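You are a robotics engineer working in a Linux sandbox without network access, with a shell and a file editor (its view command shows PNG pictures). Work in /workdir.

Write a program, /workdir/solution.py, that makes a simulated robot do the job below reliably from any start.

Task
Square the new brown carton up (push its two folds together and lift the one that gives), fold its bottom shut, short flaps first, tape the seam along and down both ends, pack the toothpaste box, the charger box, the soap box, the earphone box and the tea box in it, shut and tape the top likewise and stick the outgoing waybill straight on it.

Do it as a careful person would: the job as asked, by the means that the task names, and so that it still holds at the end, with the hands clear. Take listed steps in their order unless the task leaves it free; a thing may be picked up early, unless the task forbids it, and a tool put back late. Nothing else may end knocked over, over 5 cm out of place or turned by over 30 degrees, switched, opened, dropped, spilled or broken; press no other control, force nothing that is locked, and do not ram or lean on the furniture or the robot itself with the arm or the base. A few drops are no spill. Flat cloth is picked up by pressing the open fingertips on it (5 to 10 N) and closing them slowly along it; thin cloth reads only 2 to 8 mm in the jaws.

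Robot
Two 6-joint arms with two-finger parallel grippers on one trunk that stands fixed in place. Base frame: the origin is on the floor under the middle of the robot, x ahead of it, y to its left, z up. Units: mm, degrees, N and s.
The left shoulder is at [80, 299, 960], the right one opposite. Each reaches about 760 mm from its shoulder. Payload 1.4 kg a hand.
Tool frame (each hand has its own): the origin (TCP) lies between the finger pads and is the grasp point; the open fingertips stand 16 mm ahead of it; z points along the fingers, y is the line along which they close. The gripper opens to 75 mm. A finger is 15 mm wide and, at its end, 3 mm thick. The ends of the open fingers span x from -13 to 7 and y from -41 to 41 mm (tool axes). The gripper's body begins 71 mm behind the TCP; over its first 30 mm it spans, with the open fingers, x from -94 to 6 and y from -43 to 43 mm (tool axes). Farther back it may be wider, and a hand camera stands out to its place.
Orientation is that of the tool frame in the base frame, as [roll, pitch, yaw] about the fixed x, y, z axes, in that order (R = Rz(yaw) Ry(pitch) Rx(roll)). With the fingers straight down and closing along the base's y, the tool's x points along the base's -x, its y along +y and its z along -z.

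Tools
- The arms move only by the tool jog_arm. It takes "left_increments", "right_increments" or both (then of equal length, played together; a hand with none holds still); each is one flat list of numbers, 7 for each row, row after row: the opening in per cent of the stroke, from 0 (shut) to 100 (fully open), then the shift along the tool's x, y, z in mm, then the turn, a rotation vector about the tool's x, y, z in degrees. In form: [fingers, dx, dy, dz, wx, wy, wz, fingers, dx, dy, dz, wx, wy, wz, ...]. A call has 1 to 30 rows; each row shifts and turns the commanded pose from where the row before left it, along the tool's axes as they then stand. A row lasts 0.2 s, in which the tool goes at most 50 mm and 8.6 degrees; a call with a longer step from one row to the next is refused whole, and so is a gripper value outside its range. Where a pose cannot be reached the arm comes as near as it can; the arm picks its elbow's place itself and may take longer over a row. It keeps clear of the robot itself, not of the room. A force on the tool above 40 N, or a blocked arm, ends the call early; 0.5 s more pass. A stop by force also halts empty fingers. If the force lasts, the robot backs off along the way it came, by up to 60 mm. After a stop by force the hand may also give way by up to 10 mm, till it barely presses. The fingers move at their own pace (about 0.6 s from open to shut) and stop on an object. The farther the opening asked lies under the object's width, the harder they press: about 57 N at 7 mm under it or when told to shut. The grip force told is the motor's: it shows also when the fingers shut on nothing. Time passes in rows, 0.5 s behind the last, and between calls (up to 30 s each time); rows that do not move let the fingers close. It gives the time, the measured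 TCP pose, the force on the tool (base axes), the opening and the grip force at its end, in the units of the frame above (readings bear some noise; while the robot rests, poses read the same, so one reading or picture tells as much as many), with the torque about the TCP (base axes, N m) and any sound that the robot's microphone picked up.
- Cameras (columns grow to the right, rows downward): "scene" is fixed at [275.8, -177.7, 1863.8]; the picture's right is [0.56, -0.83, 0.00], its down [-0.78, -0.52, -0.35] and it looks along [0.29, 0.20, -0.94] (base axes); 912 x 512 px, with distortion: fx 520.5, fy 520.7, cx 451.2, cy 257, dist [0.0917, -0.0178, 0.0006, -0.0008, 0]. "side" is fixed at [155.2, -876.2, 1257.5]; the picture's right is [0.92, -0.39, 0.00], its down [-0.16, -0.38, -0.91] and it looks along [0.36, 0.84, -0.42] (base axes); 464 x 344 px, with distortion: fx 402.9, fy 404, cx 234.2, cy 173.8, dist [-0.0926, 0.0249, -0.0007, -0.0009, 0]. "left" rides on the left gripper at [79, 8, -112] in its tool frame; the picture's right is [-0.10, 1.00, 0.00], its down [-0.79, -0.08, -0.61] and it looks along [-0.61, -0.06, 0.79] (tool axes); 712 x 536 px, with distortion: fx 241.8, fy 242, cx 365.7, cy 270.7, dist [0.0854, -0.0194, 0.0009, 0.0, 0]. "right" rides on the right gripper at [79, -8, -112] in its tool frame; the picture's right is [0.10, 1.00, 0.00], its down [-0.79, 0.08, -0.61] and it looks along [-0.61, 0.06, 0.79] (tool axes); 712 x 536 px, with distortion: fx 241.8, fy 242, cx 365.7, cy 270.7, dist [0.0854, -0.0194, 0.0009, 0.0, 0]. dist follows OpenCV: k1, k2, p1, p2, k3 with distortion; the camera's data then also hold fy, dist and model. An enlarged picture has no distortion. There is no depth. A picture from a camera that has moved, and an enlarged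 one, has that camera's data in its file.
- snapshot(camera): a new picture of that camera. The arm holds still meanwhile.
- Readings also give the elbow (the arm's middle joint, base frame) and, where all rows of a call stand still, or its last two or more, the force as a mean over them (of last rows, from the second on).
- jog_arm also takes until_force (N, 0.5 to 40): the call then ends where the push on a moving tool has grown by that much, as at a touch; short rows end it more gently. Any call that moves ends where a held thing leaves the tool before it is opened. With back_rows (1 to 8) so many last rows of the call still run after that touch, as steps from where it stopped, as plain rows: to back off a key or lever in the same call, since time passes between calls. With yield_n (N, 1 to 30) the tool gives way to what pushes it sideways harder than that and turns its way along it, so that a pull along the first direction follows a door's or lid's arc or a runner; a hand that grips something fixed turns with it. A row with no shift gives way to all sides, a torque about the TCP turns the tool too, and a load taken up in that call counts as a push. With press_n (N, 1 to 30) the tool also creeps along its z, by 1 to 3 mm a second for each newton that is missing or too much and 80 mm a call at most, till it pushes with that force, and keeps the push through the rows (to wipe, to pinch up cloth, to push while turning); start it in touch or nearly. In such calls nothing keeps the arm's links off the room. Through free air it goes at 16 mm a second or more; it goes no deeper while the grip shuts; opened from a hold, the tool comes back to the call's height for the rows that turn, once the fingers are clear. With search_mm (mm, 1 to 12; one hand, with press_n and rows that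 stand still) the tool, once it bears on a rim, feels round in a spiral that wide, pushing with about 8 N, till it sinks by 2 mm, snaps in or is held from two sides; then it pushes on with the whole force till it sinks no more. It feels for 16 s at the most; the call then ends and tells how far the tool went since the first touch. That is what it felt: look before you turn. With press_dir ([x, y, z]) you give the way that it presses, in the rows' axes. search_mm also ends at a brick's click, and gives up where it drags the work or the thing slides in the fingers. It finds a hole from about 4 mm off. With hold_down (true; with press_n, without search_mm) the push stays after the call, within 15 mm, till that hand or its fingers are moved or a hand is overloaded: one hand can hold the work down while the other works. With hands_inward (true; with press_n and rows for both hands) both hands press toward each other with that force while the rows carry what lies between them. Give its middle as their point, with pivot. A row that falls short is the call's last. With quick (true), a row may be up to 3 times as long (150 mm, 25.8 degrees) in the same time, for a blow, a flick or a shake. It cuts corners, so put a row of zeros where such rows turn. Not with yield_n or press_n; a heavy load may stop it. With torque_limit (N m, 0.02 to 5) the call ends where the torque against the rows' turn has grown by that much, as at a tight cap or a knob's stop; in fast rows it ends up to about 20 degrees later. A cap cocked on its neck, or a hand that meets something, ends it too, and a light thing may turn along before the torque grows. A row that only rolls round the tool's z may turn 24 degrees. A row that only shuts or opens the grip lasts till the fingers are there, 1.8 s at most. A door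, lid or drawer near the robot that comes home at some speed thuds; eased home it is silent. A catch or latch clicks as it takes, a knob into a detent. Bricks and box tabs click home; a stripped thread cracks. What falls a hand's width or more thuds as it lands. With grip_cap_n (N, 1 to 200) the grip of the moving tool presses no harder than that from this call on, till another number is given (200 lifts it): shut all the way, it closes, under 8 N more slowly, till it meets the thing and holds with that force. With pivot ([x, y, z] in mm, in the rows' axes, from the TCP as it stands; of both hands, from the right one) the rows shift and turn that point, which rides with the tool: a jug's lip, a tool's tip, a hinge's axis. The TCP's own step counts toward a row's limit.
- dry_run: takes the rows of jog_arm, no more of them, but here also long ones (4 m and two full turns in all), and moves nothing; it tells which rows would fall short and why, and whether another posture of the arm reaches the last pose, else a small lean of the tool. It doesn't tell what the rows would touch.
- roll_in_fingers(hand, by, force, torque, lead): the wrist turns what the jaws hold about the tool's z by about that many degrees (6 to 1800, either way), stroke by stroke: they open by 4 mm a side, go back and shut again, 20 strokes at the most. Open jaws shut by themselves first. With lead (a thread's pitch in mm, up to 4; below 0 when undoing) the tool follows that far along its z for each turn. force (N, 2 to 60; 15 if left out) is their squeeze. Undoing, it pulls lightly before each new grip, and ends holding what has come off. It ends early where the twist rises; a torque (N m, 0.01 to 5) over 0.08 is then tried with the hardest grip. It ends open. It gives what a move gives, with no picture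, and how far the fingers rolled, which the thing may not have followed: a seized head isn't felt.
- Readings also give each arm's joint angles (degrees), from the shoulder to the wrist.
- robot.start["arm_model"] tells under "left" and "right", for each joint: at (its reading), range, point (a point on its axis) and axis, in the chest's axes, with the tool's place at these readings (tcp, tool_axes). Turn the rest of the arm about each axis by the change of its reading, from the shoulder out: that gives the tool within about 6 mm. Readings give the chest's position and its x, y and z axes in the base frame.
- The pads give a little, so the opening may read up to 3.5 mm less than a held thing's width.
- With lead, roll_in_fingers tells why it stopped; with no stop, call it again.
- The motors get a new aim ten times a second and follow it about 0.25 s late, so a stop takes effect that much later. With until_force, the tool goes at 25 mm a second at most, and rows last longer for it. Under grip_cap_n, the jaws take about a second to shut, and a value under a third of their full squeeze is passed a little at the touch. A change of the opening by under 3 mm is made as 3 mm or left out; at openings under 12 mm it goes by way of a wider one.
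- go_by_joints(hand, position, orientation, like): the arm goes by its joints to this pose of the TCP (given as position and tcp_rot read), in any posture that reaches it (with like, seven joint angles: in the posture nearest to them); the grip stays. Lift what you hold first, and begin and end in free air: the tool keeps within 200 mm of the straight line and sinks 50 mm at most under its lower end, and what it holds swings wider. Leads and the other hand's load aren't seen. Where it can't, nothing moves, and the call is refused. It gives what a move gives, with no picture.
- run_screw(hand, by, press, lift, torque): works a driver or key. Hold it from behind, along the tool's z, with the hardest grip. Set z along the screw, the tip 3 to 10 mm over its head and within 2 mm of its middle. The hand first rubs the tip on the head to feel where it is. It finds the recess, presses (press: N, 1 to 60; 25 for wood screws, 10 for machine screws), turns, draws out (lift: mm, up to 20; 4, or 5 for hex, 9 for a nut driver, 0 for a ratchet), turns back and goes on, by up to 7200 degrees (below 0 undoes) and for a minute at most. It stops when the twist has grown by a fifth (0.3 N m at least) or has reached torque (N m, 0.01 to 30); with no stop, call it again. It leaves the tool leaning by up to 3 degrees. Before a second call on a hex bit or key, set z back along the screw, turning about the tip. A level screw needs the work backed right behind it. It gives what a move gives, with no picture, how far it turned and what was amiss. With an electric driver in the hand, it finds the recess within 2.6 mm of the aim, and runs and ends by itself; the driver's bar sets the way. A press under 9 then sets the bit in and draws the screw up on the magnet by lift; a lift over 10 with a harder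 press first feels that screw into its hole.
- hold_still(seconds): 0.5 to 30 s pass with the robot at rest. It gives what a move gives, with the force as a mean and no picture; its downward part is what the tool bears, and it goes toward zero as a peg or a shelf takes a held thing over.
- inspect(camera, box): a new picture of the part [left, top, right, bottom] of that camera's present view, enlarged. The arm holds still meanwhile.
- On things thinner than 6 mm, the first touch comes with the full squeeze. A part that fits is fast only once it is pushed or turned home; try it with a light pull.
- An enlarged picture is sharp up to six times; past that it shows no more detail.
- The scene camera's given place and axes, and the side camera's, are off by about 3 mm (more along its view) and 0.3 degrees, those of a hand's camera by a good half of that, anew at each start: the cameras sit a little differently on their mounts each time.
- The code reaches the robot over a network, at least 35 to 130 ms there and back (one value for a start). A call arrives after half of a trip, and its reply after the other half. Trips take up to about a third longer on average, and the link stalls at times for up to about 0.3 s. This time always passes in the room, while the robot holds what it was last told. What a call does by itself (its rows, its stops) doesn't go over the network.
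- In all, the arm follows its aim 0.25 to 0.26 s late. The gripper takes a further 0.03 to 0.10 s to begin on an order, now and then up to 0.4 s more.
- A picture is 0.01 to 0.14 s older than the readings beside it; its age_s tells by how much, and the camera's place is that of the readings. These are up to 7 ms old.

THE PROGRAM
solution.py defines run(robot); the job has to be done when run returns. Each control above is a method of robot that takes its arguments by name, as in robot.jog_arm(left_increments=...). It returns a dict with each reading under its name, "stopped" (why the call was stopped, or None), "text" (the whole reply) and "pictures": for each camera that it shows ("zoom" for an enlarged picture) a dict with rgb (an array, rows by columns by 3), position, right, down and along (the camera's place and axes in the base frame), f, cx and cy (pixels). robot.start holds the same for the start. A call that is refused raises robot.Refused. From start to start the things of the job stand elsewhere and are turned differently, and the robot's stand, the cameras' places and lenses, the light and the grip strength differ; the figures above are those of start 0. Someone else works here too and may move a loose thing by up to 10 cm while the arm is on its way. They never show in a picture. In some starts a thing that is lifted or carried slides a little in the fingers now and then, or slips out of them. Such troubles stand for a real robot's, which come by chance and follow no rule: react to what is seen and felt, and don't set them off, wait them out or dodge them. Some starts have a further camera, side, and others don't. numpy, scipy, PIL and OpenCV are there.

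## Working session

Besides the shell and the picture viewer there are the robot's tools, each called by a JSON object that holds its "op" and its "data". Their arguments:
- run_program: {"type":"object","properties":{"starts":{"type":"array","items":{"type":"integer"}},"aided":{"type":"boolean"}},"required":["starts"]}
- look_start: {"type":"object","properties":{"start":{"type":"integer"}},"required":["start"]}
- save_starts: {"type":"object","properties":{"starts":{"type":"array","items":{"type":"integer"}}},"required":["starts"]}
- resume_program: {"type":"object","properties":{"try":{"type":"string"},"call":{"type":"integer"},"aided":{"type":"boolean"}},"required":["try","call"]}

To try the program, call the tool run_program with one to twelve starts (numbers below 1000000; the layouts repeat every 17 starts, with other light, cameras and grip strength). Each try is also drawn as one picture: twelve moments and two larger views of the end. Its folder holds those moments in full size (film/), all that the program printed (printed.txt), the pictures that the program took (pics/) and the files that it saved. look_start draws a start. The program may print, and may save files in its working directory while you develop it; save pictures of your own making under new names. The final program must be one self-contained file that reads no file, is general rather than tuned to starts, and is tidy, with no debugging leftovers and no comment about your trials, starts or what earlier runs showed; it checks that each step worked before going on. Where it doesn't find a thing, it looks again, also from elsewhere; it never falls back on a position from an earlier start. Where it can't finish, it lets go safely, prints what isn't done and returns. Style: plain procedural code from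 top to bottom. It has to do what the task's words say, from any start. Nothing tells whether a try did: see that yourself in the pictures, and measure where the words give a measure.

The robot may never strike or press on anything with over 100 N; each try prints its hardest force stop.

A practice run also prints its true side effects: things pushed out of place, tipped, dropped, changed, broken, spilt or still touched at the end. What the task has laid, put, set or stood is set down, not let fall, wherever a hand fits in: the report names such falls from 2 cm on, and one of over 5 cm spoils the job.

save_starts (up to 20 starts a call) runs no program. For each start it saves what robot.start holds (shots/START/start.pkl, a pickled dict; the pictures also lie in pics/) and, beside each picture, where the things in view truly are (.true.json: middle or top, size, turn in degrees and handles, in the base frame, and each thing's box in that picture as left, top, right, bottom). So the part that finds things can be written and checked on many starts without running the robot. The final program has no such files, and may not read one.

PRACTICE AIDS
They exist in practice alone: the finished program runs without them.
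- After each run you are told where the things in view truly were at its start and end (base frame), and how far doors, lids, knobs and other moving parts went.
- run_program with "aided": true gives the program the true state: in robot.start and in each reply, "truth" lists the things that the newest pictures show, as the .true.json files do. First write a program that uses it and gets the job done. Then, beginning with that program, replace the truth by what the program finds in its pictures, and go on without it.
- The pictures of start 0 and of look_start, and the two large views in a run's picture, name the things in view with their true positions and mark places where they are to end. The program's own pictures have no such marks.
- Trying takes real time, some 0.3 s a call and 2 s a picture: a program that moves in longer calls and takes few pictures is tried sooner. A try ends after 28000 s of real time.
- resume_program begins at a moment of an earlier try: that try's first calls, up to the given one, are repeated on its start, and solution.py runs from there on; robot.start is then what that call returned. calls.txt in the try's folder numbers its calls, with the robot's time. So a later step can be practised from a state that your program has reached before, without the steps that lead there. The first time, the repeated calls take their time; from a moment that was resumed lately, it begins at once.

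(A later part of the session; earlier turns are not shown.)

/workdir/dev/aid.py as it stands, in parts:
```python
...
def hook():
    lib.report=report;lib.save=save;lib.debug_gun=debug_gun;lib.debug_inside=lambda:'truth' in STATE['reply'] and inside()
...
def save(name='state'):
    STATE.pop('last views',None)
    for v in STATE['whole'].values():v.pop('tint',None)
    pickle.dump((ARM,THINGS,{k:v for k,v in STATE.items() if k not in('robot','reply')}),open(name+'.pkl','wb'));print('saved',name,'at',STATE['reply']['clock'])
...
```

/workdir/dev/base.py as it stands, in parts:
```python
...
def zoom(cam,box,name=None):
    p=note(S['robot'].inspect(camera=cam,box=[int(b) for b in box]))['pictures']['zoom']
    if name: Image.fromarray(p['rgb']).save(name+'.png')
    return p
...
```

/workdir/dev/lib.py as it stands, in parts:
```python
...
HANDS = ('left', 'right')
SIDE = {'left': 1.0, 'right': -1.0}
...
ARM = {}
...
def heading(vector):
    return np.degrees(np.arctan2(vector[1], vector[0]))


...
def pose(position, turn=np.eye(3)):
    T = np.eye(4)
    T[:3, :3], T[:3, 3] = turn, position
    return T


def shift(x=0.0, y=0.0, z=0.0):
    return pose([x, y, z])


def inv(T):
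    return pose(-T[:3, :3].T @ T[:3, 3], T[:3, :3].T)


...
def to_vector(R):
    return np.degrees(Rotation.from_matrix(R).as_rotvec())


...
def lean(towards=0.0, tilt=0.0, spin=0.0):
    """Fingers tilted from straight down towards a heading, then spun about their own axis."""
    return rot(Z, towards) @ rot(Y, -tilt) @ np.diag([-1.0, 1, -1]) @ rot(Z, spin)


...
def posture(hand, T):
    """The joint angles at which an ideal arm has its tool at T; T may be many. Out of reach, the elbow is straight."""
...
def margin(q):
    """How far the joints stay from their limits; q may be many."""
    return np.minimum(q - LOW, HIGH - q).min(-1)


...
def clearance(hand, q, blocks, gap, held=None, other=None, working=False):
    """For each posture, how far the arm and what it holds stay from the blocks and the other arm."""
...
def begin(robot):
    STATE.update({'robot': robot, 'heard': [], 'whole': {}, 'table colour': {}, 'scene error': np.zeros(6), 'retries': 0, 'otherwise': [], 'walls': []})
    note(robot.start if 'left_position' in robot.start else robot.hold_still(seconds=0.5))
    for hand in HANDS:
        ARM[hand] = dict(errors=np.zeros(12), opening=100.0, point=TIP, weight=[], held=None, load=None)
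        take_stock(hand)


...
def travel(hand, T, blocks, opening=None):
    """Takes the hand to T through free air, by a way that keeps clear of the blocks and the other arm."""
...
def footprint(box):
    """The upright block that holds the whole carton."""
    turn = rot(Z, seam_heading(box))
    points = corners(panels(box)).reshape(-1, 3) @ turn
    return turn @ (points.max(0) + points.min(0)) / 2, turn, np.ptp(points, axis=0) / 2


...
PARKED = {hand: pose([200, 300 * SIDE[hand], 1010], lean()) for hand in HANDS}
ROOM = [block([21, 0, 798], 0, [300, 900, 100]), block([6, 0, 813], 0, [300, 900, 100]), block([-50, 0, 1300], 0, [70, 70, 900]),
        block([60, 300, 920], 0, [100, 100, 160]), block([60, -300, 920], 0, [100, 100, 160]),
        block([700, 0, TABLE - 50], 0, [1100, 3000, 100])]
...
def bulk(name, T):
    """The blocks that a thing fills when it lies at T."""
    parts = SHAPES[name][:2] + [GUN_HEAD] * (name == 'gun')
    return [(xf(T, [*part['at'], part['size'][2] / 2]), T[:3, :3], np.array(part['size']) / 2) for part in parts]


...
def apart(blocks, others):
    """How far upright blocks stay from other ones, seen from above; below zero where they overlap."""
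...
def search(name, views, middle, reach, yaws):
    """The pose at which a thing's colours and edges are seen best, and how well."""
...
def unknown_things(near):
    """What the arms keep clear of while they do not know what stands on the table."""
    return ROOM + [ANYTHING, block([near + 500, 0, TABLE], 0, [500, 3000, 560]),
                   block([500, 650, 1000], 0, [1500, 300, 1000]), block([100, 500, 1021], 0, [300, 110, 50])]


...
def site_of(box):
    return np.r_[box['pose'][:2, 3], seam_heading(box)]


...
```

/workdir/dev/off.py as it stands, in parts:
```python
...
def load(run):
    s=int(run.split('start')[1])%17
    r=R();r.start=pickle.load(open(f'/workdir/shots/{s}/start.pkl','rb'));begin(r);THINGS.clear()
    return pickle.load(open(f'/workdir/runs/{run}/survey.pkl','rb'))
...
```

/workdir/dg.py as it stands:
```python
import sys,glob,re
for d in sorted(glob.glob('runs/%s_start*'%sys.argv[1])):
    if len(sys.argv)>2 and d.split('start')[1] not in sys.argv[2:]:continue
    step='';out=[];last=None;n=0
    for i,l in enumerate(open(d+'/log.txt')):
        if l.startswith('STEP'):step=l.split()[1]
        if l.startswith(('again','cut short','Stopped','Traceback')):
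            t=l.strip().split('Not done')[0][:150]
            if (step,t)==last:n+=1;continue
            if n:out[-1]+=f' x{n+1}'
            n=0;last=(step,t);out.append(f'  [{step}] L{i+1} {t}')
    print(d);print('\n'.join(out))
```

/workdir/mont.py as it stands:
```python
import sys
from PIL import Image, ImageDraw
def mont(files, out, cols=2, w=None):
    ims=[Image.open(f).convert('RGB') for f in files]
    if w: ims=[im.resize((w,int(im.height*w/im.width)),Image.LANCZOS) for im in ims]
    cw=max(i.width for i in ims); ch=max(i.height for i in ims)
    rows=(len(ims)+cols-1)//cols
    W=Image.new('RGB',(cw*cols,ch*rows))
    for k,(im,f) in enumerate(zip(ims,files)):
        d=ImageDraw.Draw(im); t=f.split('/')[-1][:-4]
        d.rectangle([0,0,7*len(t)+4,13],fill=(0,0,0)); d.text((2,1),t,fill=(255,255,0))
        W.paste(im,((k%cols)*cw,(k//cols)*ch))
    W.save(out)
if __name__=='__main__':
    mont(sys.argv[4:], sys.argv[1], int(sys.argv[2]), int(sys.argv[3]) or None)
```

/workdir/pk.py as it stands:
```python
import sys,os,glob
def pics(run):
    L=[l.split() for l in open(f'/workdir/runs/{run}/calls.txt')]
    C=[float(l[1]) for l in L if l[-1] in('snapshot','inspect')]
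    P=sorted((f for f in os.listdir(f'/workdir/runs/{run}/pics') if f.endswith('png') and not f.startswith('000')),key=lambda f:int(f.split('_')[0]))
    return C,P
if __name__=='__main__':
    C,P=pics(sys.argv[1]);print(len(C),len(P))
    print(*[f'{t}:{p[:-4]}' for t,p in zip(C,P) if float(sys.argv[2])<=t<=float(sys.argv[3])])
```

```bash
cd /workdir && python dg.py 118 60 53 52 | cut -c1-200; grep -n -A40 "STEP 11" runs/118_start60/log.txt | cut -c1-200 | head -50; cat dev/fake.py; cat t24.py
```

```text
runs/118_start52
  [3] L31 again push
  [8] L148 again, moved
  [8] L161 again: the tape does not stick
  [8] L172 again, moved
  [8] L203 cut short: 15 ["right hand out of reach, approached as far as the arm can: row 3 (row 3: the arm would meet the robot's body; short by 11.0 mm and 2.0
  [8] L205 cut short: 10 ["right hand out of reach, approached as far as the arm can: row 1 (row 1: the arm would meet the robot's body; short by 10.0 mm and 2.0
  [8] L207 cut short: 14 ["right hand out of reach, approached as far as the arm can: row 1 (row 1: the arm would meet the robot's body; short by 24.0 mm and 4.0
  [8] L209 cut short: 27 ["right hand out of reach, approached as far as the arm can: row 1 (row 1: the arm would meet the robot's body; short by 24.0 mm and 5.0
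  [8] L211 cut short: 37 ["right hand out of reach, approached as far as the arm can: row 1 (row 1: the arm would meet the robot's body; short by 14.0 mm and 4.0
  [8] L212 again: an arm does not get where it should
  [8] L241 again: no room to hold the lid x2
  [8] L271 Stopped: no room to hold the lid. 
runs/118_start53
  [12] L240 again pick x6
  [12] L266 again: the charger box cannot be gripped
  [12] L276 again pick x5
  [12] L299 again: no room to fetch a box
  [12] L311 again pick x3
  [13] L351 again lower x4
  [14] L381 again lower x4
  [15] L404 again lower x3
  [16] L424 cut short: 82 stopped in row 1 (left hand): the arm was blocked (hand on something outside); the commanded pose is now the measured one
  [16] L425 again: stopped in row 1 (left hand): the arm was blocked (hand on something outside); the commanded pose is now the measured one
  [19] L514 again: no room to hold the lid x4
  [19] L605 Stopped: no room to hold the lid. 
runs/118_start60
  [11] L231 cut short: 28 ["left hand out of reach, approached as far as the arm can: row 2 (row 2: the arm would meet the robot's body; short by 9.0 mm and 0.0 d
  [11] L233 cut short: 54 ["left hand out of reach, approached as far as the arm can: row 1 (row 1: the arm would meet the robot's body; short by 8.0 mm and 0.0 d
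  [11] L234 again: an arm does not get where it should
  [11] L241 cut short: 25 ["left hand out of reach, approached as far as the arm can: row 2 (row 2: the arm would meet the robot's body; short by 8.0 mm and 1.0 d
  [11] L243 cut short: 52 ["left hand out of reach, approached as far as the arm can: row 1 (row 1: the arm would meet the robot's body; short by 9.0 mm and 1.0 d
  [11] L244 again: an arm does not get where it should
  [11] L251 cut short: 32 ["left hand out of reach, approached as far as the arm can: row 1 (row 1: the arm would meet the robot's body; short by 7.0 mm and 0.0 d
  [11] L252 again: an arm does not get where it should
  [11] L259 cut short: 27 ["left hand out of reach, approached as far as the arm can: row 2 (row 2: the arm would meet the robot's body; short by 10.0 mm and 1.0 
  [11] L261 cut short: 54 ["left hand out of reach, approached as far as the arm can: row 1 (row 1: the arm would meet the robot's body; short by 9.0 mm and 1.0 d
  [11] L262 again: an arm does not get where it should
  [11] L263 Stopped: an arm does not get where it should. 
226:STEP 11 pack the toothpaste box
227-  near toothpaste box 0.64 [-2.  1.] 0
228-  near toothpaste box 0.64 [0. 1.] 0
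229-fetch a box 6 (0, 141)
230-  near toothpaste box 0.64 [-2. -1.] 1
231-cut short: 28 ["left hand out of reach, approached as far as the arm can: row 2 (row 2: the arm would meet the robot's body; short by 9.0 mm and 0.0 degrees)"]
232-  alike 0.98 916.0
233-cut short: 54 ["left hand out of reach, approached as far as the arm can: row 1 (row 1: the arm would meet the robot's body; short by 8.0 mm and 0.0 degrees)"]
234-again: an arm does not get where it should
235-  found [408. -50.] 140.6 92.4 [ 0.  0.  0.  0. 90. 90. 90. 90.] 0.98
236-rest th 91.0 [417 -45 802] az 142 xz -0 Z [  0   0 100] fl [1 0 1 0] [-1  2  1] [-3  0  0] give 4 3
237-  near toothpaste box 0.62 [2. 1.] -1
238-  near toothpaste box 0.64 [-1.  0.] 1
239-fetch a box 5 (1, 195)
240-  near toothpaste box 0.65 [-2. -2.] -1
241-cut short: 25 ["left hand out of reach, approached as far as the arm can: row 2 (row 2: the arm would meet the robot's body; short by 8.0 mm and 1.0 degrees)"]
242-  alike 0.98 857.0
243-cut short: 52 ["left hand out of reach, approached as far as the arm can: row 1 (row 1: the arm would meet the robot's body; short by 9.0 mm and 1.0 degrees)"]
244-again: an arm does not get where it should
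245-  found [407. -50.] 140.7 92.4 [ 0.  0.  0.  0. 90. 90. 90. 90.] 0.96
246-rest th 91.0 [417 -45 802] az 142 xz -0 Z [  0   0 100] fl [1 0 1 0] [1 0 2] [-4  0  0] give 3 2
247-  near toothpaste box 0.64 [3. 1.] 0
248-  near toothpaste box 0.64 [-0.  1.] 1
249-fetch a box 6 (1, 141)
250-  near toothpaste box 0.64 [-1. -2.] -1
251-cut short: 32 ["left hand out of reach, approached as far as the arm can: row 1 (row 1: the arm would meet the robot's body; short by 7.0 mm and 0.0 degrees)"]
252-again: an arm does not get where it should
253-  found [408. -50.] 140.3 91.4 [ 0.  0.  0.  0. 90. 90. 90. 90.] 0.96
254-rest th 91.0 [417 -45 802] az 142 xz -0 Z [  0   0 100] fl [1 0 1 0] [-2  0  2] [-5  0  0] give 3 1
255-  near toothpaste box 0.63 [2. 1.] 0
256-  near toothpaste box 0.63 [-1.  0.] 1
257-fetch a box 4 (1, 143)
258-  near toothpaste box 0.59 [-1. -1.] -1
259-cut short: 27 ["left hand out of reach, approached as far as the arm can: row 2 (row 2: the arm would meet the robot's body; short by 10.0 mm and 1.0 degrees)"]
260-  alike 0.96 797.0
261-cut short: 54 ["left hand out of reach, approached as far as the arm can: row 1 (row 1: the arm would meet the robot's body; short by 9.0 mm and 1.0 degrees)"]
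262-again: an arm does not get where it should
263-Stopped: an arm does not get where it should. Not done: pack the toothpaste box; pack the charger box; pack the soap box; pack the earphone box; pack the tea box; fold the left top flap; fold the 
from off import *
import copy
LAY=pickle.load(open('/workdir/dev/layouts.pkl','rb'))
GUNS={}
class Fake:
    class Refused(Exception):pass
    def __init__(s):
        s.T={h:PARKED[h].copy() for h in HANDS};s.gap={h:75. for h in HANDS};s.t=0;s.n=0;s.width={h:2.6 for h in HANDS};s.start=s.reply()
    def reply(s):
        r=dict(stopped=None,text='',clock=s.t)
        for h in HANDS:
            T=links(h,ARM[h]['q'])[1] if h in ARM and s.n else s.T[h]
            r.update({h+'_position':T[:3,3],h+'_tcp_rot':Rotation.from_matrix(T[:3,:3]).as_euler('xyz',degrees=True),h+'_finger_gap':s.gap[h],h+'_contact_force':np.zeros(3),h+'_grip_force':0})
        return r
    def jog_arm(s,**k):
        s.n+=1
        for h in HANDS:
            if h+'_increments' in k:
                r=np.reshape(k[h+'_increments'],(-1,7));s.gap[h]=max(r[-1,0]*.75,s.width[h]);n=len(r)
        s.t+=.2*n+.6;return s.reply()
    def hold_still(s,seconds):s.t+=seconds;return s.reply()
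def fake(layout):
    STATE.clear();ARM.clear();THINGS.clear();r=Fake();begin(r);L=copy.deepcopy(LAY[layout])
    THINGS.update(L['things']);STATE.update(walls=L['walls'],front=L['front'],left=L['left'],carton=flat_carton(*L['flat']))
    if 'gun' not in THINGS:THINGS['gun']=pose([L['front']+60,L['flat'][1]-300,TABLE])
    lib.report=lambda tag:None;lib.save=lambda n:0;lib.print=lambda *a:None
    lib.find_carton=lambda *a,**k:0
    lib.carton_moved=lambda:False
    def ft(name,hand):r.width[hand]=SHAPES[name][0]['size'][1]-1.5
    lib.find_thing=ft
    def lg(hand,o,f=lib.__dict__.setdefault('_let_go',lib.let_go)):r.width[hand]=2.6;f(hand,o)
    lib.let_go=lg
    lib.search_near=lambda n,v:(1,THINGS[n])
    lib.looks_alike=lambda *a:1
    lib.touch_down=lambda **p:(follow(**p),{h:0 for h in p})[1]
    lib.look=lambda *a,**k:None
    lib.seen_grip=lambda g:g
    lib.heard=lambda s,n:s=='rip'
    LOG.clear();lib.choose=quiet_choose
    return r
LOG=[]
def quiet_choose(what,options,scores):
    b=int(np.argmax(scores));LOG.append(f'{what.split()[0]}:{scores[b]:.0f}')
    if scores[b]<-2:fail('no room to '+what)
    return options[b]
import sys; sys.path.insert(0,'/workdir/dev')
from fake import *
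import traceback
for L in map(int,sys.argv[1:]):
    r=fake(L);out=[]
    lib.width=None
    def sq():
        slide_flat_carton()
        push_folds_together(21,38)
        F=left_fold();STATE['carton']=set_down({**STATE['carton'],'corner':45},xf(F,[0,-60-(LENGTH+WIDTH*cos(45))/2,0]),STATE['carton']['pose'][:3,:3])
        bend_past_square();STATE['carton']['corner']=88
    for k,(name,f,*a) in enumerate(STEPS):
        if k==0: continue
        if k==3: f=sq
        t=time.process_time();LOG.clear()
        try: f(*a)
        except RuntimeError as e: out.append(f'{k}:FAIL {e} {LOG}');break
        except Exception: out.append(traceback.format_exc()[-600:]);break
        low=[l for l in LOG if int(l.split(':')[1])<3 and not l.startswith('enter')]
        if any(l.startswith("drag") for l in LOG):out.append(str(LOG))
        if low or (k==2 and LOG):out.append(f'{k}:{low}'+('*' if k==2 else ''))
        if k==20:break
    print(L,round(r.t),*out,flush=True)
```

```bash
cd /workdir && sed -n 228,345p runs/118_start53/log.txt | cut -c1-170; grep -n "reach_round" runs/118_start60/trace.txt | tail -12 | cut -c1-160
```

```text
  found [412. -51.] 140.0 92.7 [ 0.  0.  0.  0. 90. 90. 90. 90.] 1.0
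rest th 92.3 [419 -55 802] az 140 xz 0 Z [  0   0 100] fl [ 1 -1  1  0] [-3  1  0] [-5 -1 -2] give 3 2
inside ('too', [-18, -39, 19], -1, 0)
saved s12 at 801.1
STEP 12 pack the charger box
  near charger box 0.67 [1. 0.] -1
  near charger box 0.67 [-0.  1.] 1
fetch a box 6 (0, 180)
  near charger box 0.66 [-0.  5.] 1
  alike 0.96 208.0
  alike 0.95 197.0
  gap 58.0 [5.8 1.4 4. ]
again pick
  near charger box 0.65 [ 3. -2.] 0
fetch a box 6 (0, 180)
  near charger box 0.65 [-1.  2.] 2
  gap 58.0 [8.7 3.2 5.3]
again pick
  near charger box 0.66 [ 8. -1.] 0
fetch a box 6 (0, 206)
  near charger box 0.67 [-1.  2.] 1
  gap 58.0 [5.7 2.4 3.8]
again pick
  near charger box 0.66 [ 4. -1.] 0
fetch a box 5 (0, 181)
  near charger box 0.64 [-1.  2.] 1
  gap 56.9 [3.5 0.6 6.5]
again pick
  near charger box 0.66 [-3. -4.] 0
fetch a box 6 (0, 206)
  near charger box 0.66 [-2.  2.] 1
  gap 58.0 [7.3 2.1 4. ]
again pick
  near charger box 0.66 [ 6. -1.] 0
fetch a box 6 (0, 206)
  near charger box 0.63 [-1.  2.] 2
  gap 57.2 [12.6  5.2  5.8]
again pick
again: the charger box cannot be gripped
  found [412. -51.] 140.0 92.8 [ 0.  0.  0.  0. 90. 90. 90. 90.] 1.0
rest th 92.3 [419 -55 802] az 139 xz -0 Z [  0   0 100] fl [ 1 -1  1  0] [-2  1  0] [-6  0 -1] give 3 2
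  near charger box 0.67 [13.  3.] 0
  near charger box 0.67 [ 0. -1.] -1
fetch a box 4 (1, 104)
  near charger box 0.65 [-1.  1.] 1
  alike 0.97 118.0
  alike 0.96 185.0
  gap 56.7 [2.8 1.2 4.6]
again pick
  near charger box 0.66 [ 3. -2.] 0
fetch a box 5 (0, 130)
  near charger box 0.66 [-1.  2.] 1
  gap 57.2 [4.9 1.8 5.2]
again pick
  near charger box 0.66 [ 6. -1.] 0
fetch a box 4 (0, 130)
  near charger box 0.66 [-1.  3.] -1
  gap 58.0 [6.9 1.8 4.4]
again pick
  near charger box 0.65 [ 7. -0.] 1
fetch a box 4 (1, 233)
  near charger box 0.64 [-0.  1.] 1
  gap 57.2 [2.5 0.9 5.1]
again pick
  near charger box 0.66 [ 3. -1.] -1
fetch a box 2 (0, 233)
  near charger box 0.66 [-1.  2.] 1
  gap 57.5 [5.2 0.5 4.3]
again pick
  near charger box 0.66 [ 6. -2.] 0
fetch a box -4 (0, 259)
again: no room to fetch a box
  found [412. -51.] 139.9 92.5 [ 0.  0.  0.  0. 90. 90. 90. 90.] 0.99
rest th 92.3 [419 -55 802] az 139 xz -0 Z [  0   0 100] fl [ 1 -1  1  0] [-5  0  0] [-7  0 -1] give 2 2
  near charger box 0.65 [-2.  2.] 1
  near charger box 0.66 [ 1. -1.] -1
drag a box 68 12
press on a box 29 38
  near charger box 0.67 [11.  2.] 1
  near charger box 0.67 [-2.  4.] -1
fetch a box 9 (1, 43)
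  near charger box 0.65 [ 4. -6.] 1
  alike 0.23 55.0
again pick
  near charger box 0.66 [-2.  2.] -1
fetch a box 7 (0, 107)
  near charger box 0.68 [-1.  4.] 1
  gap 55.9 [1.6 0.  3.5]
again pick
  near charger box 0.66 [-1. -1.] 0
fetch a box 8 (0, 107)
  near charger box 0.66 [ 0. -5.] -1
  gap 55.9 [ 1.7 -0.5  4.1]
again pick
  near charger box 0.66 [-5.  2.] 1
fetch a box 9 (0, 43)
  near charger box 0.65 [ 3. -7.] 0
  gap 53.6 [ 0.6 -0.9  0.7]
put a box down 30 557
  near charger box 0.68 [-4.  3.] -1
pack a box 7 (0, 87)
  near charger box 0.64 [ 1. -3.] 2
  alike 0.96 203.0
  alike 0.9 132.0
  gap 51.5 [ 0.3  0.9 -0.7]
above th 92.3 [420 -55 803] az 140 xz -0 Z [  0   0 100] fl [ 1 -1  1  0] [ 0  0 -3] [-8  1 -1] give 14 2
in th 92.3 [420 -55 803] az 140 xz 0 Z [  0   0 100] fl [ 1 -1  1  0] [-1 -1  3] [-8  1 -1] give 11 2
shoved th 92.3 [425 -50 803] az 135 xz 0 Z [  0   0 100] fl [ 1 -6  1  0] [ 16 -14  22] [-8  1 -1] give 7 2
out th 92.3 [425 -50 803] az 135 xz -0 Z [  0   0 100] fl [ 1 -1  1  0] [-1 -1 31] [-8  1 -1] give 18 2
  found [417. -46.] 135.2 92.5 [ 0.  0.  0.  0. 90. 90. 90. 90.] 0.99
rest th 92.3 [424 -50 802] az 135 xz 0 Z [  0   0 100] fl [ 1 -1  1  0] [-4 -1 -3] [-8  1 -1] give 4 2
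inside ('too', [-17, -39, 19], -2, 0) ('cha', [-6, 40, 17], -8, 3)
saved s13 at 1318.7
STEP 13 pack the soap box
  near soap box 0.67 [-10.   5.] 0
  near soap box 0.67 [0. 0.] 0
pack a box 9 (1, 307)
  near soap box 0.66 [1. 3.] -1
230:542.5 settle<reach_round<pick r at [ 300 -269  808] off [4 1 1] give 1 F [4 2 0] gap 68.1
231:543.2 settle<reach_round<pick r at [ 297 -270  807] off [1 1 0] give 4 F [2 0 0] gap 68.1
232:545.8 follow<reach_round<pick r at [ 297 -270  778] off [ 1  1 -1] give 6 F [0 0 3] gap 68.1
233:547.0 follow<reach_round<pick r at [ 297 -270  759] off [2 0 0] give 6 F [-1  1  4] gap 68.1
234:547.7 settle<reach_round<pick r at [ 296 -270  759] off [0 0 0] give 1 F [ 4  2 -3] gap 68.1
334:755.9 follow<reach_round<pick l at [202 383 843] off [0 0 0] give 0 F [ 1  1 -1] gap 74.4
335:758.7 follow<reach_round<pick l at [202 383 841] off [0 0 0] give 0 F [0 0 1] gap 74.4 CUT
347:784.0 follow<reach_round<pick l at [200 382 842] off [0 0 0] give 0 F [ 0  0 -1] gap 74.4
348:787.0 follow<reach_round<pick l at [200 382 840] off [0 0 0] give 0 F [0 0 1] gap 74.4 CUT
360:812.6 follow<reach_round<pick l at [201 383 846] off [0 0 0] give 0 F [-1 -1  0] gap 74.4 CUT
372:837.9 follow<reach_round<pick l at [198 380 843] off [0 0 0] give 0 F [1 0 0] gap 74.4
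373:840.6 follow<reach_round<pick l at [199 380 843] off [0 0 0] give 0 F [0 0 0] gap 74.4 CUT
```

```bash
cd /workdir && sed -n 136,161p runs/118_start52/log.txt | cut -c1-170; grep -n "reach_round\|take_gun" runs/118_start52/trace.txt | sed -n 8,22p | cut -c1-160; grep -n "turn the gun" runs/118_start5*/log.txt; python - <<'EOF'
import sys; sys.path.insert(0,'/workdir/dev')
from off import *
for s in (51,52,53,54,55,56,59,60):
    a,t,st=pickle.load(open(f'/workdir/runs/118_start{s}/s8.pkl','rb'))
    print(s,s%17,st['front'],st['stand'][:2,3],round(heading(st['stand'][:3,0])),'feeder',t['feeder'][:2,3].round(),'home',st['home'][:2,3].round(),round(heading(st['home'][:3,0])),site_of(st['carton']).round(),'apart',round(apart(bulk('gun',t['gun']),[footprint(st['carton'])])))
EOF
```

```text
  found [389. -61.] 147.2 89.7 [90. 90. 53. 53.  0.  0.  0.  0.] 0.99
rest th 90.1 [387 -60 875] az 147 xz -0 Z [  0   0 100] fl [92 89 53 53] [-1 -3  1] [ 1 -3 -1] give 6 6
saved s8 at 548.7
STEP 8 tape the bottom
  near gun 0.6 [-4. -3.] 1
hold the gun 10 0
  near gun 0.59 [1. 2.] -1
  alike 0.9 621.0
  alike 0.89 523.0
  gap 21.8 [-10.   -2.9  -4. ]
hold the seam 71 45
  outline 160 0.31
again, moved
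  found [402. -49.] 148.9 89.3 [90. 90. 53. 53.  0.  0.  0.  0.] 0.91
hold the seam 71 45
  outline 160 1.0
held th 88.6 [397 -49 875] az 149 xz 0 Z [  0   0 100] fl [92 91 90 90] [ -9   7 -11] [ 13 -77  -8] give 110 43
saved gun at 609.0
  aside 2 0.05 | seen y 1 true roll -26 roller -60
  roll [-150.   -1.  -41.] 0
  roll [-140.    0.  -43.] 0
  roll [-127.    2.  -42.] 0
  roll [-124.    1.  -42.] 0
  roll [-123.    1.  -43.] 0
  roll [-121.   -0.  -44.] 0
again: the tape does not stick
31:116.8 settle<reach_round<pick r at [ 490 -235  767] off [-3 -1 -2] give 3 F [-4  0  1] gap 68.0
32:117.6 settle<reach_round<pick r at [ 493 -235  769] off [ 0 -1  0] give 5 F [-1 -1  0] gap 68.0
241:557.0 travel<pick<take_gun r at [ 332 -241  844] off [ 2 -1  0] give 4 F [2 0 0] gap 68.0
242:560.2 follow<reach_round<pick r at [ 330 -240  805] off [-1 -2 -2] give 5 F [ 0 -1  3] gap 68.0
243:561.0 settle<reach_round<pick r at [ 329 -238  806] off [-1  0 -1] give 8 F [ 4  2 -2] gap 68.0
244:561.8 settle<reach_round<pick r at [ 332 -237  808] off [1 1 1] give 6 F [-3 -1 -1] gap 68.0
245:562.5 settle<reach_round<pick r at [ 333 -237  808] off [2 1 1] give 3 F [4 3 0] gap 68.0
246:563.3 settle<reach_round<pick r at [ 331 -238  808] off [0 0 1] give 8 F [2 0 1] gap 68.0
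247:566.0 follow<reach_round<pick r at [ 333 -238  779] off [2 0 0] give 4 F [0 0 3] gap 68.0
248:567.3 follow<reach_round<pick r at [ 346 -232  766] off [15  6  7] give 20 F [-2 -1  4] gap 68.0
249:568.1 settle<reach_round<pick r at [ 345 -233  766] off [14  5  7] give 36 F [-1  0  6] gap 68.0
250:568.9 settle<reach_round<pick r at [ 331 -237  754] off [ 0  1 -5] give 34 F [1 0 3] gap 68.0
251:569.6 settle<reach_round<pick r at [ 321 -242  750] off [-10  -4  -9] give 23 F [4 1 1] gap 68.2
252:570.4 settle<reach_round<pick r at [ 319 -241  754] off [-12  -3  -5] give 4 F [ 1  0 -3] gap 68.0
253:573.7 fingers<pick<take_gun r at [ 321 -241  755] off [-10  -3  -4] give 5 F [1 0 0] gap 21.8
runs/118_start51/log.txt:6:turn the gun 24 2634
runs/118_start52/log.txt:6:turn the gun 23 1668
runs/118_start53/log.txt:6:turn the gun 17 5019
runs/118_start54/log.txt:6:turn the gun 26 4042
runs/118_start55/log.txt:6:turn the gun 23 4803
runs/118_start56/log.txt:7:turn the gun 26 4346
runs/118_start59/log.txt:6:turn the gun 23 4715
51 0 312 [ 400. -440.] 60 feeder [ 568. -452.] home [ 465. -293.] 7 [412. -68. 146.] apart 55
52 1 280 [ 320. -200.] -70 feeder [ 576. -396.] home [ 439. -233.] -2 [389. -61. 147.] apart 28
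53 2 316 [ 560. -340.] 70 feeder [ 410. -383.] home [ 463. -224.] 9 [407. -65. 142.] apart 43
54 3 228 [ 500. -480.] 60 feeder [ 353. -489.] home [ 369. -315.] 11 [388. -71. 144.] apart 118
55 4 212 [ 540. -240.] -80 feeder [ 412. -432.] home [ 378. -280.] 14 [391. -57. 143.] apart 60
56 5 168 [ 520. -460.] 60 feeder [ 365. -464.] home [ 292. -340.] 7 [387. -62. 144.] apart 129
59 8 164 [ 540. -360.] 70 feeder [ 296. -372.] home [ 348. -237.] -3 [405. -65. 141.] apart 42
60 9 144 [ 280. -240.] -60 feeder [ 230. -449.] home [ 232. -292.] -1 [385. -60. 146.] apart 88
```

```bash
cd /workdir && for s in 51 56 59; do echo == $s; grep -A22 "STEP 21" runs/118_start$s/log.txt | cut -c1-230 | head -14; done; for s in 51 56; do echo == $s; grep -n -B7 "stick_label.*CUT" runs/118_start$s/trace.txt | head -9| cut -c1-230; done
```

```text
== 51
STEP 21 stick the waybill on
  near feeder 0.67 [-4.  2.] 0
pinch the label 22 (0, 1, 15, 0)
  label [-1.3  7.5  2.1  1.8] 0.94
  outline 160 1.0
  label [ 5.5 -4.2  1.  -1.7] 1.0
  label [ 1.4 -0.5  1.  -0.3] 1.0
press on the label 45 62
cut short: 40 stopped in row 3 (left hand): the force on the tool passed its limit at 40 N (the readings are from after the stop); the commanded pose is now the measured one
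again: stopped in row 3 (left hand): the force on the tool passed its limit at 40 N (the readings are from after the stop); the commanded pose is now the measured one
  found [455.   6.] 44.6 92.6 [90. 90. 90. 90. 90. 90. 90. 90.] 0.98
rest th 92.5 [461  12 802] az 45 xz -0 Z [  1   0 100] fl [91 90 90 90] [1 1 5] [-4  2  2] give 8 6
  near feeder 0.34 [2. 3.] 1
  near feeder 0.36 [-2.  6.] 0
== 56
STEP 21 stick the waybill on
  near feeder 0.62 [-4.  5.] 0
pinch the label 19 (0, 1, 50, 0)
  label [-1.3 -0.4 -3.2  0.2] 0.93
  outline 160 1.0
  label [70.  18.9  4.1  4.8] 0.28
  label [-0.9  5.6  1.  -0.8] 0.99
  label [70.  22.3  4.   4.9] 0.32
  label [-2.5  1.6  1.1  0. ] 1.0
press on the label 46 46
cut short: 7 stopped in row 3 (left hand): the force on the tool passed its limit at 40 N (the readings are from after the stop); the commanded pose is now the measured one
again: stopped in row 3 (left hand): the force on the tool passed its limit at 40 N (the readings are from after the stop); the commanded pose is now the measured one
  found [409.   5.] 45.4 91.0 [90. 90. 90. 90. 90. 90. 90. 90.] 0.99
rest th 90.8 [415   4 802] az 45 xz -0 Z [  0   1 100] fl [90 90 90 90] [-3  0  0] [-3  3  4] give 3 6
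== 59
STEP 21 stick the waybill on
  near feeder 0.62 [-0.  3.] 0
pinch the label 7 (-15, 1, 65, 10)
cut short: 34 ["right hand out of reach, approached as far as the arm can: row 29 (row 29: the arm would meet the robot's body; short by 3.0 mm and 2.0 degrees)"]
again: an arm does not get where it should
  found [409.  32.] 59.8 90.4 [90. 90. 90. 90. 90. 90. 90. 90.] 0.99
rest th 90.7 [414  35 801] az 60 xz -0 Z [  0   0 100] fl [91 90 90 90] [-3 10  4] [ 0 -1 -2] give 10 2
  near feeder 0.61 [1. 3.] 0
pinch the label 7 (-15, 1, 65, 10)
  label [ 4.5 -2.4 -4.2 -0.8] 0.93
cut short: 14 ["right hand out of reach, approached as far as the arm can: row 4 (row 4: the arm would meet the robot's body; short by 7.0 mm and 0.0 degrees)"]
  outline 160 1.0
  label [43.7 22.5  1.8  2.9] 0.0
  label [ 6.3  2.   2.7 -9. ] 0.79
== 51
768-1694.0 follow<stick_label<attempt l at [496  58 858] off [0 2 0] give 40 F [-3  1  8] gap 0.0 | r at [421 -59 855] off [-6 -1 -2] give 89 F [-1  1 13] gap 0.0
769-1695.7 follow<stick_label<attempt l at [488  37 859] off [6 8 1] give 36 F [1 7 8] gap 0.0 | r at [421 -57 856] off [-7  1 -1] give 75 F [-2 -2 12] gap 0.0
770-1697.1 follow<stick_label<attempt l at [470   5 860] off [3 2 2] give 37 F [8 4 8] gap 0.0 | r at [420 -57 856] off [-7  1 -1] give 75 F [-3 -3 14] gap 0.0
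771-1698.5 follow<stick_label<attempt l at [455 -21 860] off [3 3 2] give 39 F [8 3 6] gap 0.0 | r at [420 -57 856] off [-8  2 -1] give 75 F [-1  0 14] gap 0.0
772-1702.8 follow<stick_label<attempt l at [506  51 858] off [0 0 0] give 41 F [4 0 8] gap 0.0 | r at [421 -59 855] off [-7 -1 -2] give 89 F [ 0  1 15] gap 0.0
773-1704.3 follow<stick_label<attempt l at [503  45 859] off [11 21  1] give 48 F [ 0 12  9] gap 0.0 | r at [420 -57 856] off [-8  2 -1] give 74 F [-3 -4 13] gap 0.0
774-1705.7 follow<stick_label<attempt l at [516  22 860] off [38 25  2] give 81 F [11 13  9] gap 0.0 | r at [422 -60 856] off [-6 -1 -1] give 74 F [-2 -4 13] gap 0.0
775:1706.9 follow<stick_label<attempt l at [500 -15 862] off [0 0 0] give 0 F [ 0  1 -1] gap 0.0 | r at [424 -57 866] off [0 0 0] give 0 F [-1 -1  1] gap 0.0 CUT
== 56
851-1712.3 follow<stick_label<attempt l at [457  47 850] off [ 1  1 -8] give 32 F [ 4 -1  6] gap 0.0 | r at [381 -75 851] off [-5 -2 -7] give 86 F [ 0  1 16] gap 0.0
852-1713.7 follow<stick_label<attempt l at [443  23 852] off [ 3  3 -6] give 25 F [9 2 5] gap 0.0 | r at [381 -73 852] off [-5  0 -6] give 67 F [-3  0 14] gap 0.0
853-1715.1 follow<stick_label<attempt l at [423  -7 852] off [-1 -2 -6] give 23 F [8 4 6] gap 0.0 | r at [381 -73 852] off [-6  0 -6] give 67 F [-2 -3 13] gap 0.0
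854-1716.5 follow<stick_label<attempt l at [410 -29 852] off [ 2  3 -6] give 27 F [6 0 2] gap 0.0 | r at [381 -72 852] off [-6  1 -5] give 68 F [-3 -1 14] gap 0.0
855-1720.7 follow<stick_label<attempt l at [465  44 849] off [-1  4 -9] give 28 F [2 0 7] gap 0.0 | r at [380 -74 851] off [-6 -1 -6] give 86 F [ 1  1 12] gap 0.0
856-1722.0 follow<stick_label<attempt l at [462  36 851] off [12 22 -7] give 42 F [13  8  7] gap 0.0 | r at [380 -73 851] off [-6  0 -6] give 67 F [-3 -2 13] gap 0.0
857-1723.4 follow<stick_label<attempt l at [476   7 853] off [42 19 -5] give 77 F [13  9  6] gap 0.0 | r at [381 -74 851] off [-5 -1 -6] give 67 F [-2 -3 13] gap 0.0
858:1724.5 follow<stick_label<attempt l at [415 -40 853] off [0 0 0] give 0 F [-2  0  0] gap 0.0 | r at [384 -69 861] off [0 0 0] give 0 F [0 0 1] gap 0.0 CUT
```

```bash
cd /workdir && python pk.py 118_start51 1706 1730; python pk.py 118_start56 1724 1745;  grep -n "stick_label" runs/118_start51/trace.txt | tail -32 | head -22 | cut -c1-130; grep -n "stick_label" runs/118_start54/trace.txt | tail -27 | cut -c1-110
```

```text
570 570
1721.7:1398_zoom 1722.0:1399_scene 1722.2:1400_side 1727.4:1403_right
564 564
1738.4:1503_zoom 1738.7:1504_scene 1738.8:1505_side 1741.9:1508_right 1744.5:1510_scene
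817:1838.4 settle<take_label<stick_label r at [ 470 -480  859] off [ 1  1 -1] give 11 F [-4  5  2] gap 34.0
835:1896.5 travel<take_label<stick_label r at [ 461 -483  860] off [-8 -1  0] give 10 F [ 0 -2  1] gap 34.0
836:1897.3 settle<take_label<stick_label r at [ 464 -478  854] off [-5  4 -6] give 9 F [-2  2  2] gap 34.0
837:1898.3 settle<take_label<stick_label r at [ 471 -484  861] off [ 2 -2  1] give 9 F [-4  2  4] gap 34.0
838:1899.1 settle<take_label<stick_label r at [ 470 -483  861] off [ 0 -1  1] give 8 F [ 3 -2 -4] gap 34.0
840:1908.3 travel<take_label<stick_label r at [ 460 -483  861] off [-9 -3  1] give 10 F [1 0 2] gap 34.0
841:1909.1 settle<take_label<stick_label r at [ 465 -483  857] off [-4 -3 -3] give 11 F [-5  4  1] gap 34.0
842:1910.0 settle<take_label<stick_label r at [ 471 -481  861] off [ 2 -1  1] give 10 F [-2  2  1] gap 34.0
843:1910.8 settle<take_label<stick_label r at [ 469 -479  860] off [0 1 0] give 12 F [ 0 -1  2] gap 34.0
845:1920.0 travel<take_label<stick_label r at [ 459 -478  862] off [-9  0  2] give 10 F [1 0 3] gap 34.0
846:1920.8 settle<take_label<stick_label r at [ 461 -475  852] off [-7  3 -8] give 10 F [-2  2  3] gap 34.0
847:1921.7 settle<take_label<stick_label r at [ 468 -481  862] off [ 0 -3  2] give 12 F [-2  2  2] gap 34.0
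848:1922.5 settle<take_label<stick_label r at [ 470 -479  862] off [ 2 -1  2] give 11 F [ 1 -1 -3] gap 34.0
849:1923.3 settle<take_label<stick_label r at [ 468 -480  860] off [ 0 -2  0] give 10 F [ 1 -3  1] gap 34.0
891:2083.8 travel<take_label<stick_label r at [ 462 -484  863] off [-8 -3  3] give 11 F [ 0 -1  2] gap 34.0
892:2084.7 settle<take_label<stick_label r at [ 466 -481  856] off [-4  1 -4] give 9 F [-2  1  1] gap 34.0
893:2085.5 settle<take_label<stick_label r at [ 471 -483  862] off [ 1 -2  2] give 9 F [ 0  1 -1] gap 34.0
894:2086.4 settle<take_label<stick_label r at [ 470 -483  861] off [ 1 -1  1] give 7 F [ 1 -2 -2] gap 34.0
895:2087.2 settle<take_label<stick_label r at [ 470 -482  860] off [ 0 -1  0] give 8 F [ 1 -2 -1] gap 34.0
897:2095.7 travel<take_label<stick_label r at [ 461 -483  862] off [-8 -3  2] give 10 F [1 0 2] gap 34.0
898:2096.6 settle<take_label<stick_label r at [ 466 -478  855] off [-3  1 -5] give 10 F [-4  4  0] gap 34.0
899:2097.4 settle<take_label<stick_label r at [ 472 -483  864] off [ 3 -4  4] give 9 F [0 0 0] gap 34.0
1110:2166.2 travel<stick_label<attempt l at [459  47 887] off [-1  1 -1] give 6 F [-8  3 -1] gap 0.0
1111:2169.8 follow<stick_label<attempt l at [460  49 855] off [ 0  3 -3] give 48 F [-4  0 11] gap 0.0
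1112:2174.2 follow<stick_label<attempt l at [451  35 855] off [-2  2 -3] give 51 F [-1  1 11] gap 0.0
1113:2178.6 follow<stick_label<attempt l at [444  21 855] off [-2  3 -3] give 52 F [ 3  0 13] gap 0.0
1114:2182.9 follow<stick_label<attempt r at [402 -69 874] off [-2  0 -2] give 4 F [ 3  2 -2] gap 12.0
1115:2186.5 follow<stick_label<attempt r at [400 -72 849] off [-4 -2 -9] give 74 F [ 0  1 15] gap 0.0
1116:2190.1 follow<stick_label<attempt l at [461  52 856] off [-1  1 -2] give 32 F [-2  0  7] gap 0.0 | r at [
1117:2191.5 follow<stick_label<attempt l at [449  25 858] off [0 2 0] give 24 F [6 2 5] gap 0.0 | r at [399 -6
1118:2192.8 follow<stick_label<attempt l at [434  -3 858] off [-1  1  0] give 23 F [7 4 7] gap 0.0 | r at [399
1119:2194.2 follow<stick_label<attempt l at [416 -37 858] off [-7 -6  0] give 19 F [2 0 4] gap 0.0 | r at [399
1120:2198.4 follow<stick_label<attempt l at [472  47 855] off [-1  1 -3] give 33 F [ 2 -1  7] gap 0.0 | r at [
1121:2199.8 follow<stick_label<attempt l at [461  21 858] off [1 3 0] give 26 F [11  5  8] gap 0.0 | r at [399
1122:2201.1 follow<stick_label<attempt l at [445 -10 858] off [-1 -1  0] give 24 F [7 0 4] gap 0.0 | r at [399
1123:2202.5 follow<stick_label<attempt l at [436 -32 858] off [2 4 0] give 28 F [9 1 6] gap 0.0 | r at [399 -6
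1124:2206.7 follow<stick_label<attempt l at [450  57 855] off [-1  1 -3] give 31 F [-2  0  7] gap 0.0 | r at [
1125:2208.1 follow<stick_label<attempt l at [438  33 857] off [ 0  4 -1] give 24 F [8 3 6] gap 0.0 | r at [399
1126:2209.6 follow<stick_label<attempt l at [423   0 858] off [-2 -2  0] give 22 F [8 1 1] gap 0.0 | r at [399
1127:2211.0 follow<stick_label<attempt l at [412 -25 858] off [0 0 0] give 23 F [7 1 5] gap 0.0 | r at [399 -6
1128:2215.6 follow<stick_label<attempt l at [482  41 855] off [-1  0 -3] give 34 F [-10   1   7] gap 0.0 | r a
1129:2216.9 follow<stick_label<attempt l at [472  16 858] off [1 3 0] give 27 F [6 2 4] gap 0.0 | r at [399 -6
1130:2218.3 follow<stick_label<attempt l at [460 -12 858] off [3 2 0] give 29 F [3 6 6] gap 0.0 | r at [398 -6
1131:2219.7 follow<stick_label<attempt l at [445 -44 858] off [ 1 -3  0] give 28 F [10 -2  3] gap 0.0 | r at [
1132:2224.1 follow<stick_label<attempt l at [439  63 855] off [-2  1 -3] give 30 F [-2  1  6] gap 0.0 | r at [
1133:2225.4 follow<stick_label<attempt l at [427  39 858] off [0 5 0] give 23 F [3 5 7] gap 0.0 | r at [398 -6
1134:2226.8 follow<stick_label<attempt l at [414   9 858] off [0 3 0] give 24 F [8 1 6] gap 0.0 | r at [398 -6
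1135:2228.2 follow<stick_label<attempt l at [399 -22 858] off [-2 -2  0] give 22 F [6 4 8] gap 0.0 | r at [398
1136:2230.8 follow<stick_label<attempt l at [397 -21 904] off [-4 -1 -4] give 12 F [ 0  0 -2] gap 0.0 | r at [
```

```bash
cd /workdir && python - <<'EOF'
from PIL import Image
import glob
fs=['runs/118_start51/pics/1398_zoom.png','runs/118_start56/pics/1503_zoom.png']
for s in (54,59):
    z=sorted(glob.glob(f'runs/118_start{s}/pics/*zoom.png'),key=lambda f:int(f.split('/')[-1].split('_')[0]))
    fs.append(z[-2])
for k,f in enumerate(fs):
    im=Image.open(f);w,h=im.size;im.crop((w//2-170,h//2-150,w//2+170,h//2+150)).resize((680,600)).save(f'view/l{k}.png')
EOF
python mont.py view/m.png 4 400 view/l0.png view/l1.png view/l2.png view/l3.png
```

```text
(no output)
```

View /workdir/view/m.png

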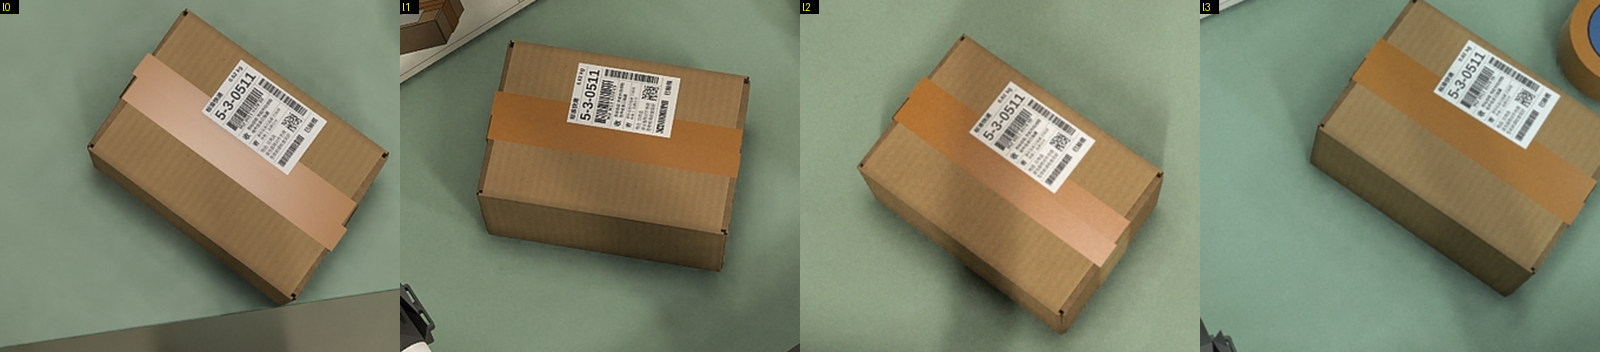

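```bash
cd /workdir && cat > solution.py <<'EOF'
import sys; sys.path.insert(0,'/workdir/dev')
from aid import *
import re
def run(robot):
    begin(robot);hook()
    for h in HANDS: travel(h,PARKED[h],unknown_things(330),100)
    rng=np.random.default_rng(0);out=[]
    for n in range(400):
        if len(out)>=70:break
        h=HANDS[n%2]
        R=lean(rng.uniform(-180,180),rng.uniform(0,65),rng.uniform(-180,180))
        y=SIDE[h]*rng.uniform(150,480);z=rng.uniform(760,870)
        P=np.array([pose([x,y,z],R) for x in np.arange(440,100,-5.)])
        q=posture(h,P);c=clearance(h,q,ROOM[:5],75);ok=margin(q)>3
        k=np.argmax(c<45)
        if not(c<45).any() or k==0 or not ok[k:k+18].all() or len(P)<k+18:continue
        way=[ARM[h]['sent'],shift(z=120)@P[k]]+list(P[k:k+18]);rows=[]
        for A,B in zip(way,way[1:]):
            s=inv(A)@B;rows+=[100.,*s[:3,3].tolist(),*to_vector(s[:3,:3]).tolist()]
        try:t=robot.dry_run(**{h+'_increments':rows})['text']
        except robot.Refused as e:print(e);continue
        m=re.search(r'row (\d+): the arm would meet',t)
        if len(out)<2:print(t[:500])
        if m and int(m.group(1))>2:out.append((h,way[int(m.group(1))]))
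    pickle.dump(out,open('probe.pkl','wb'));print(len(out))
EOF
```

```text
(no output)
```

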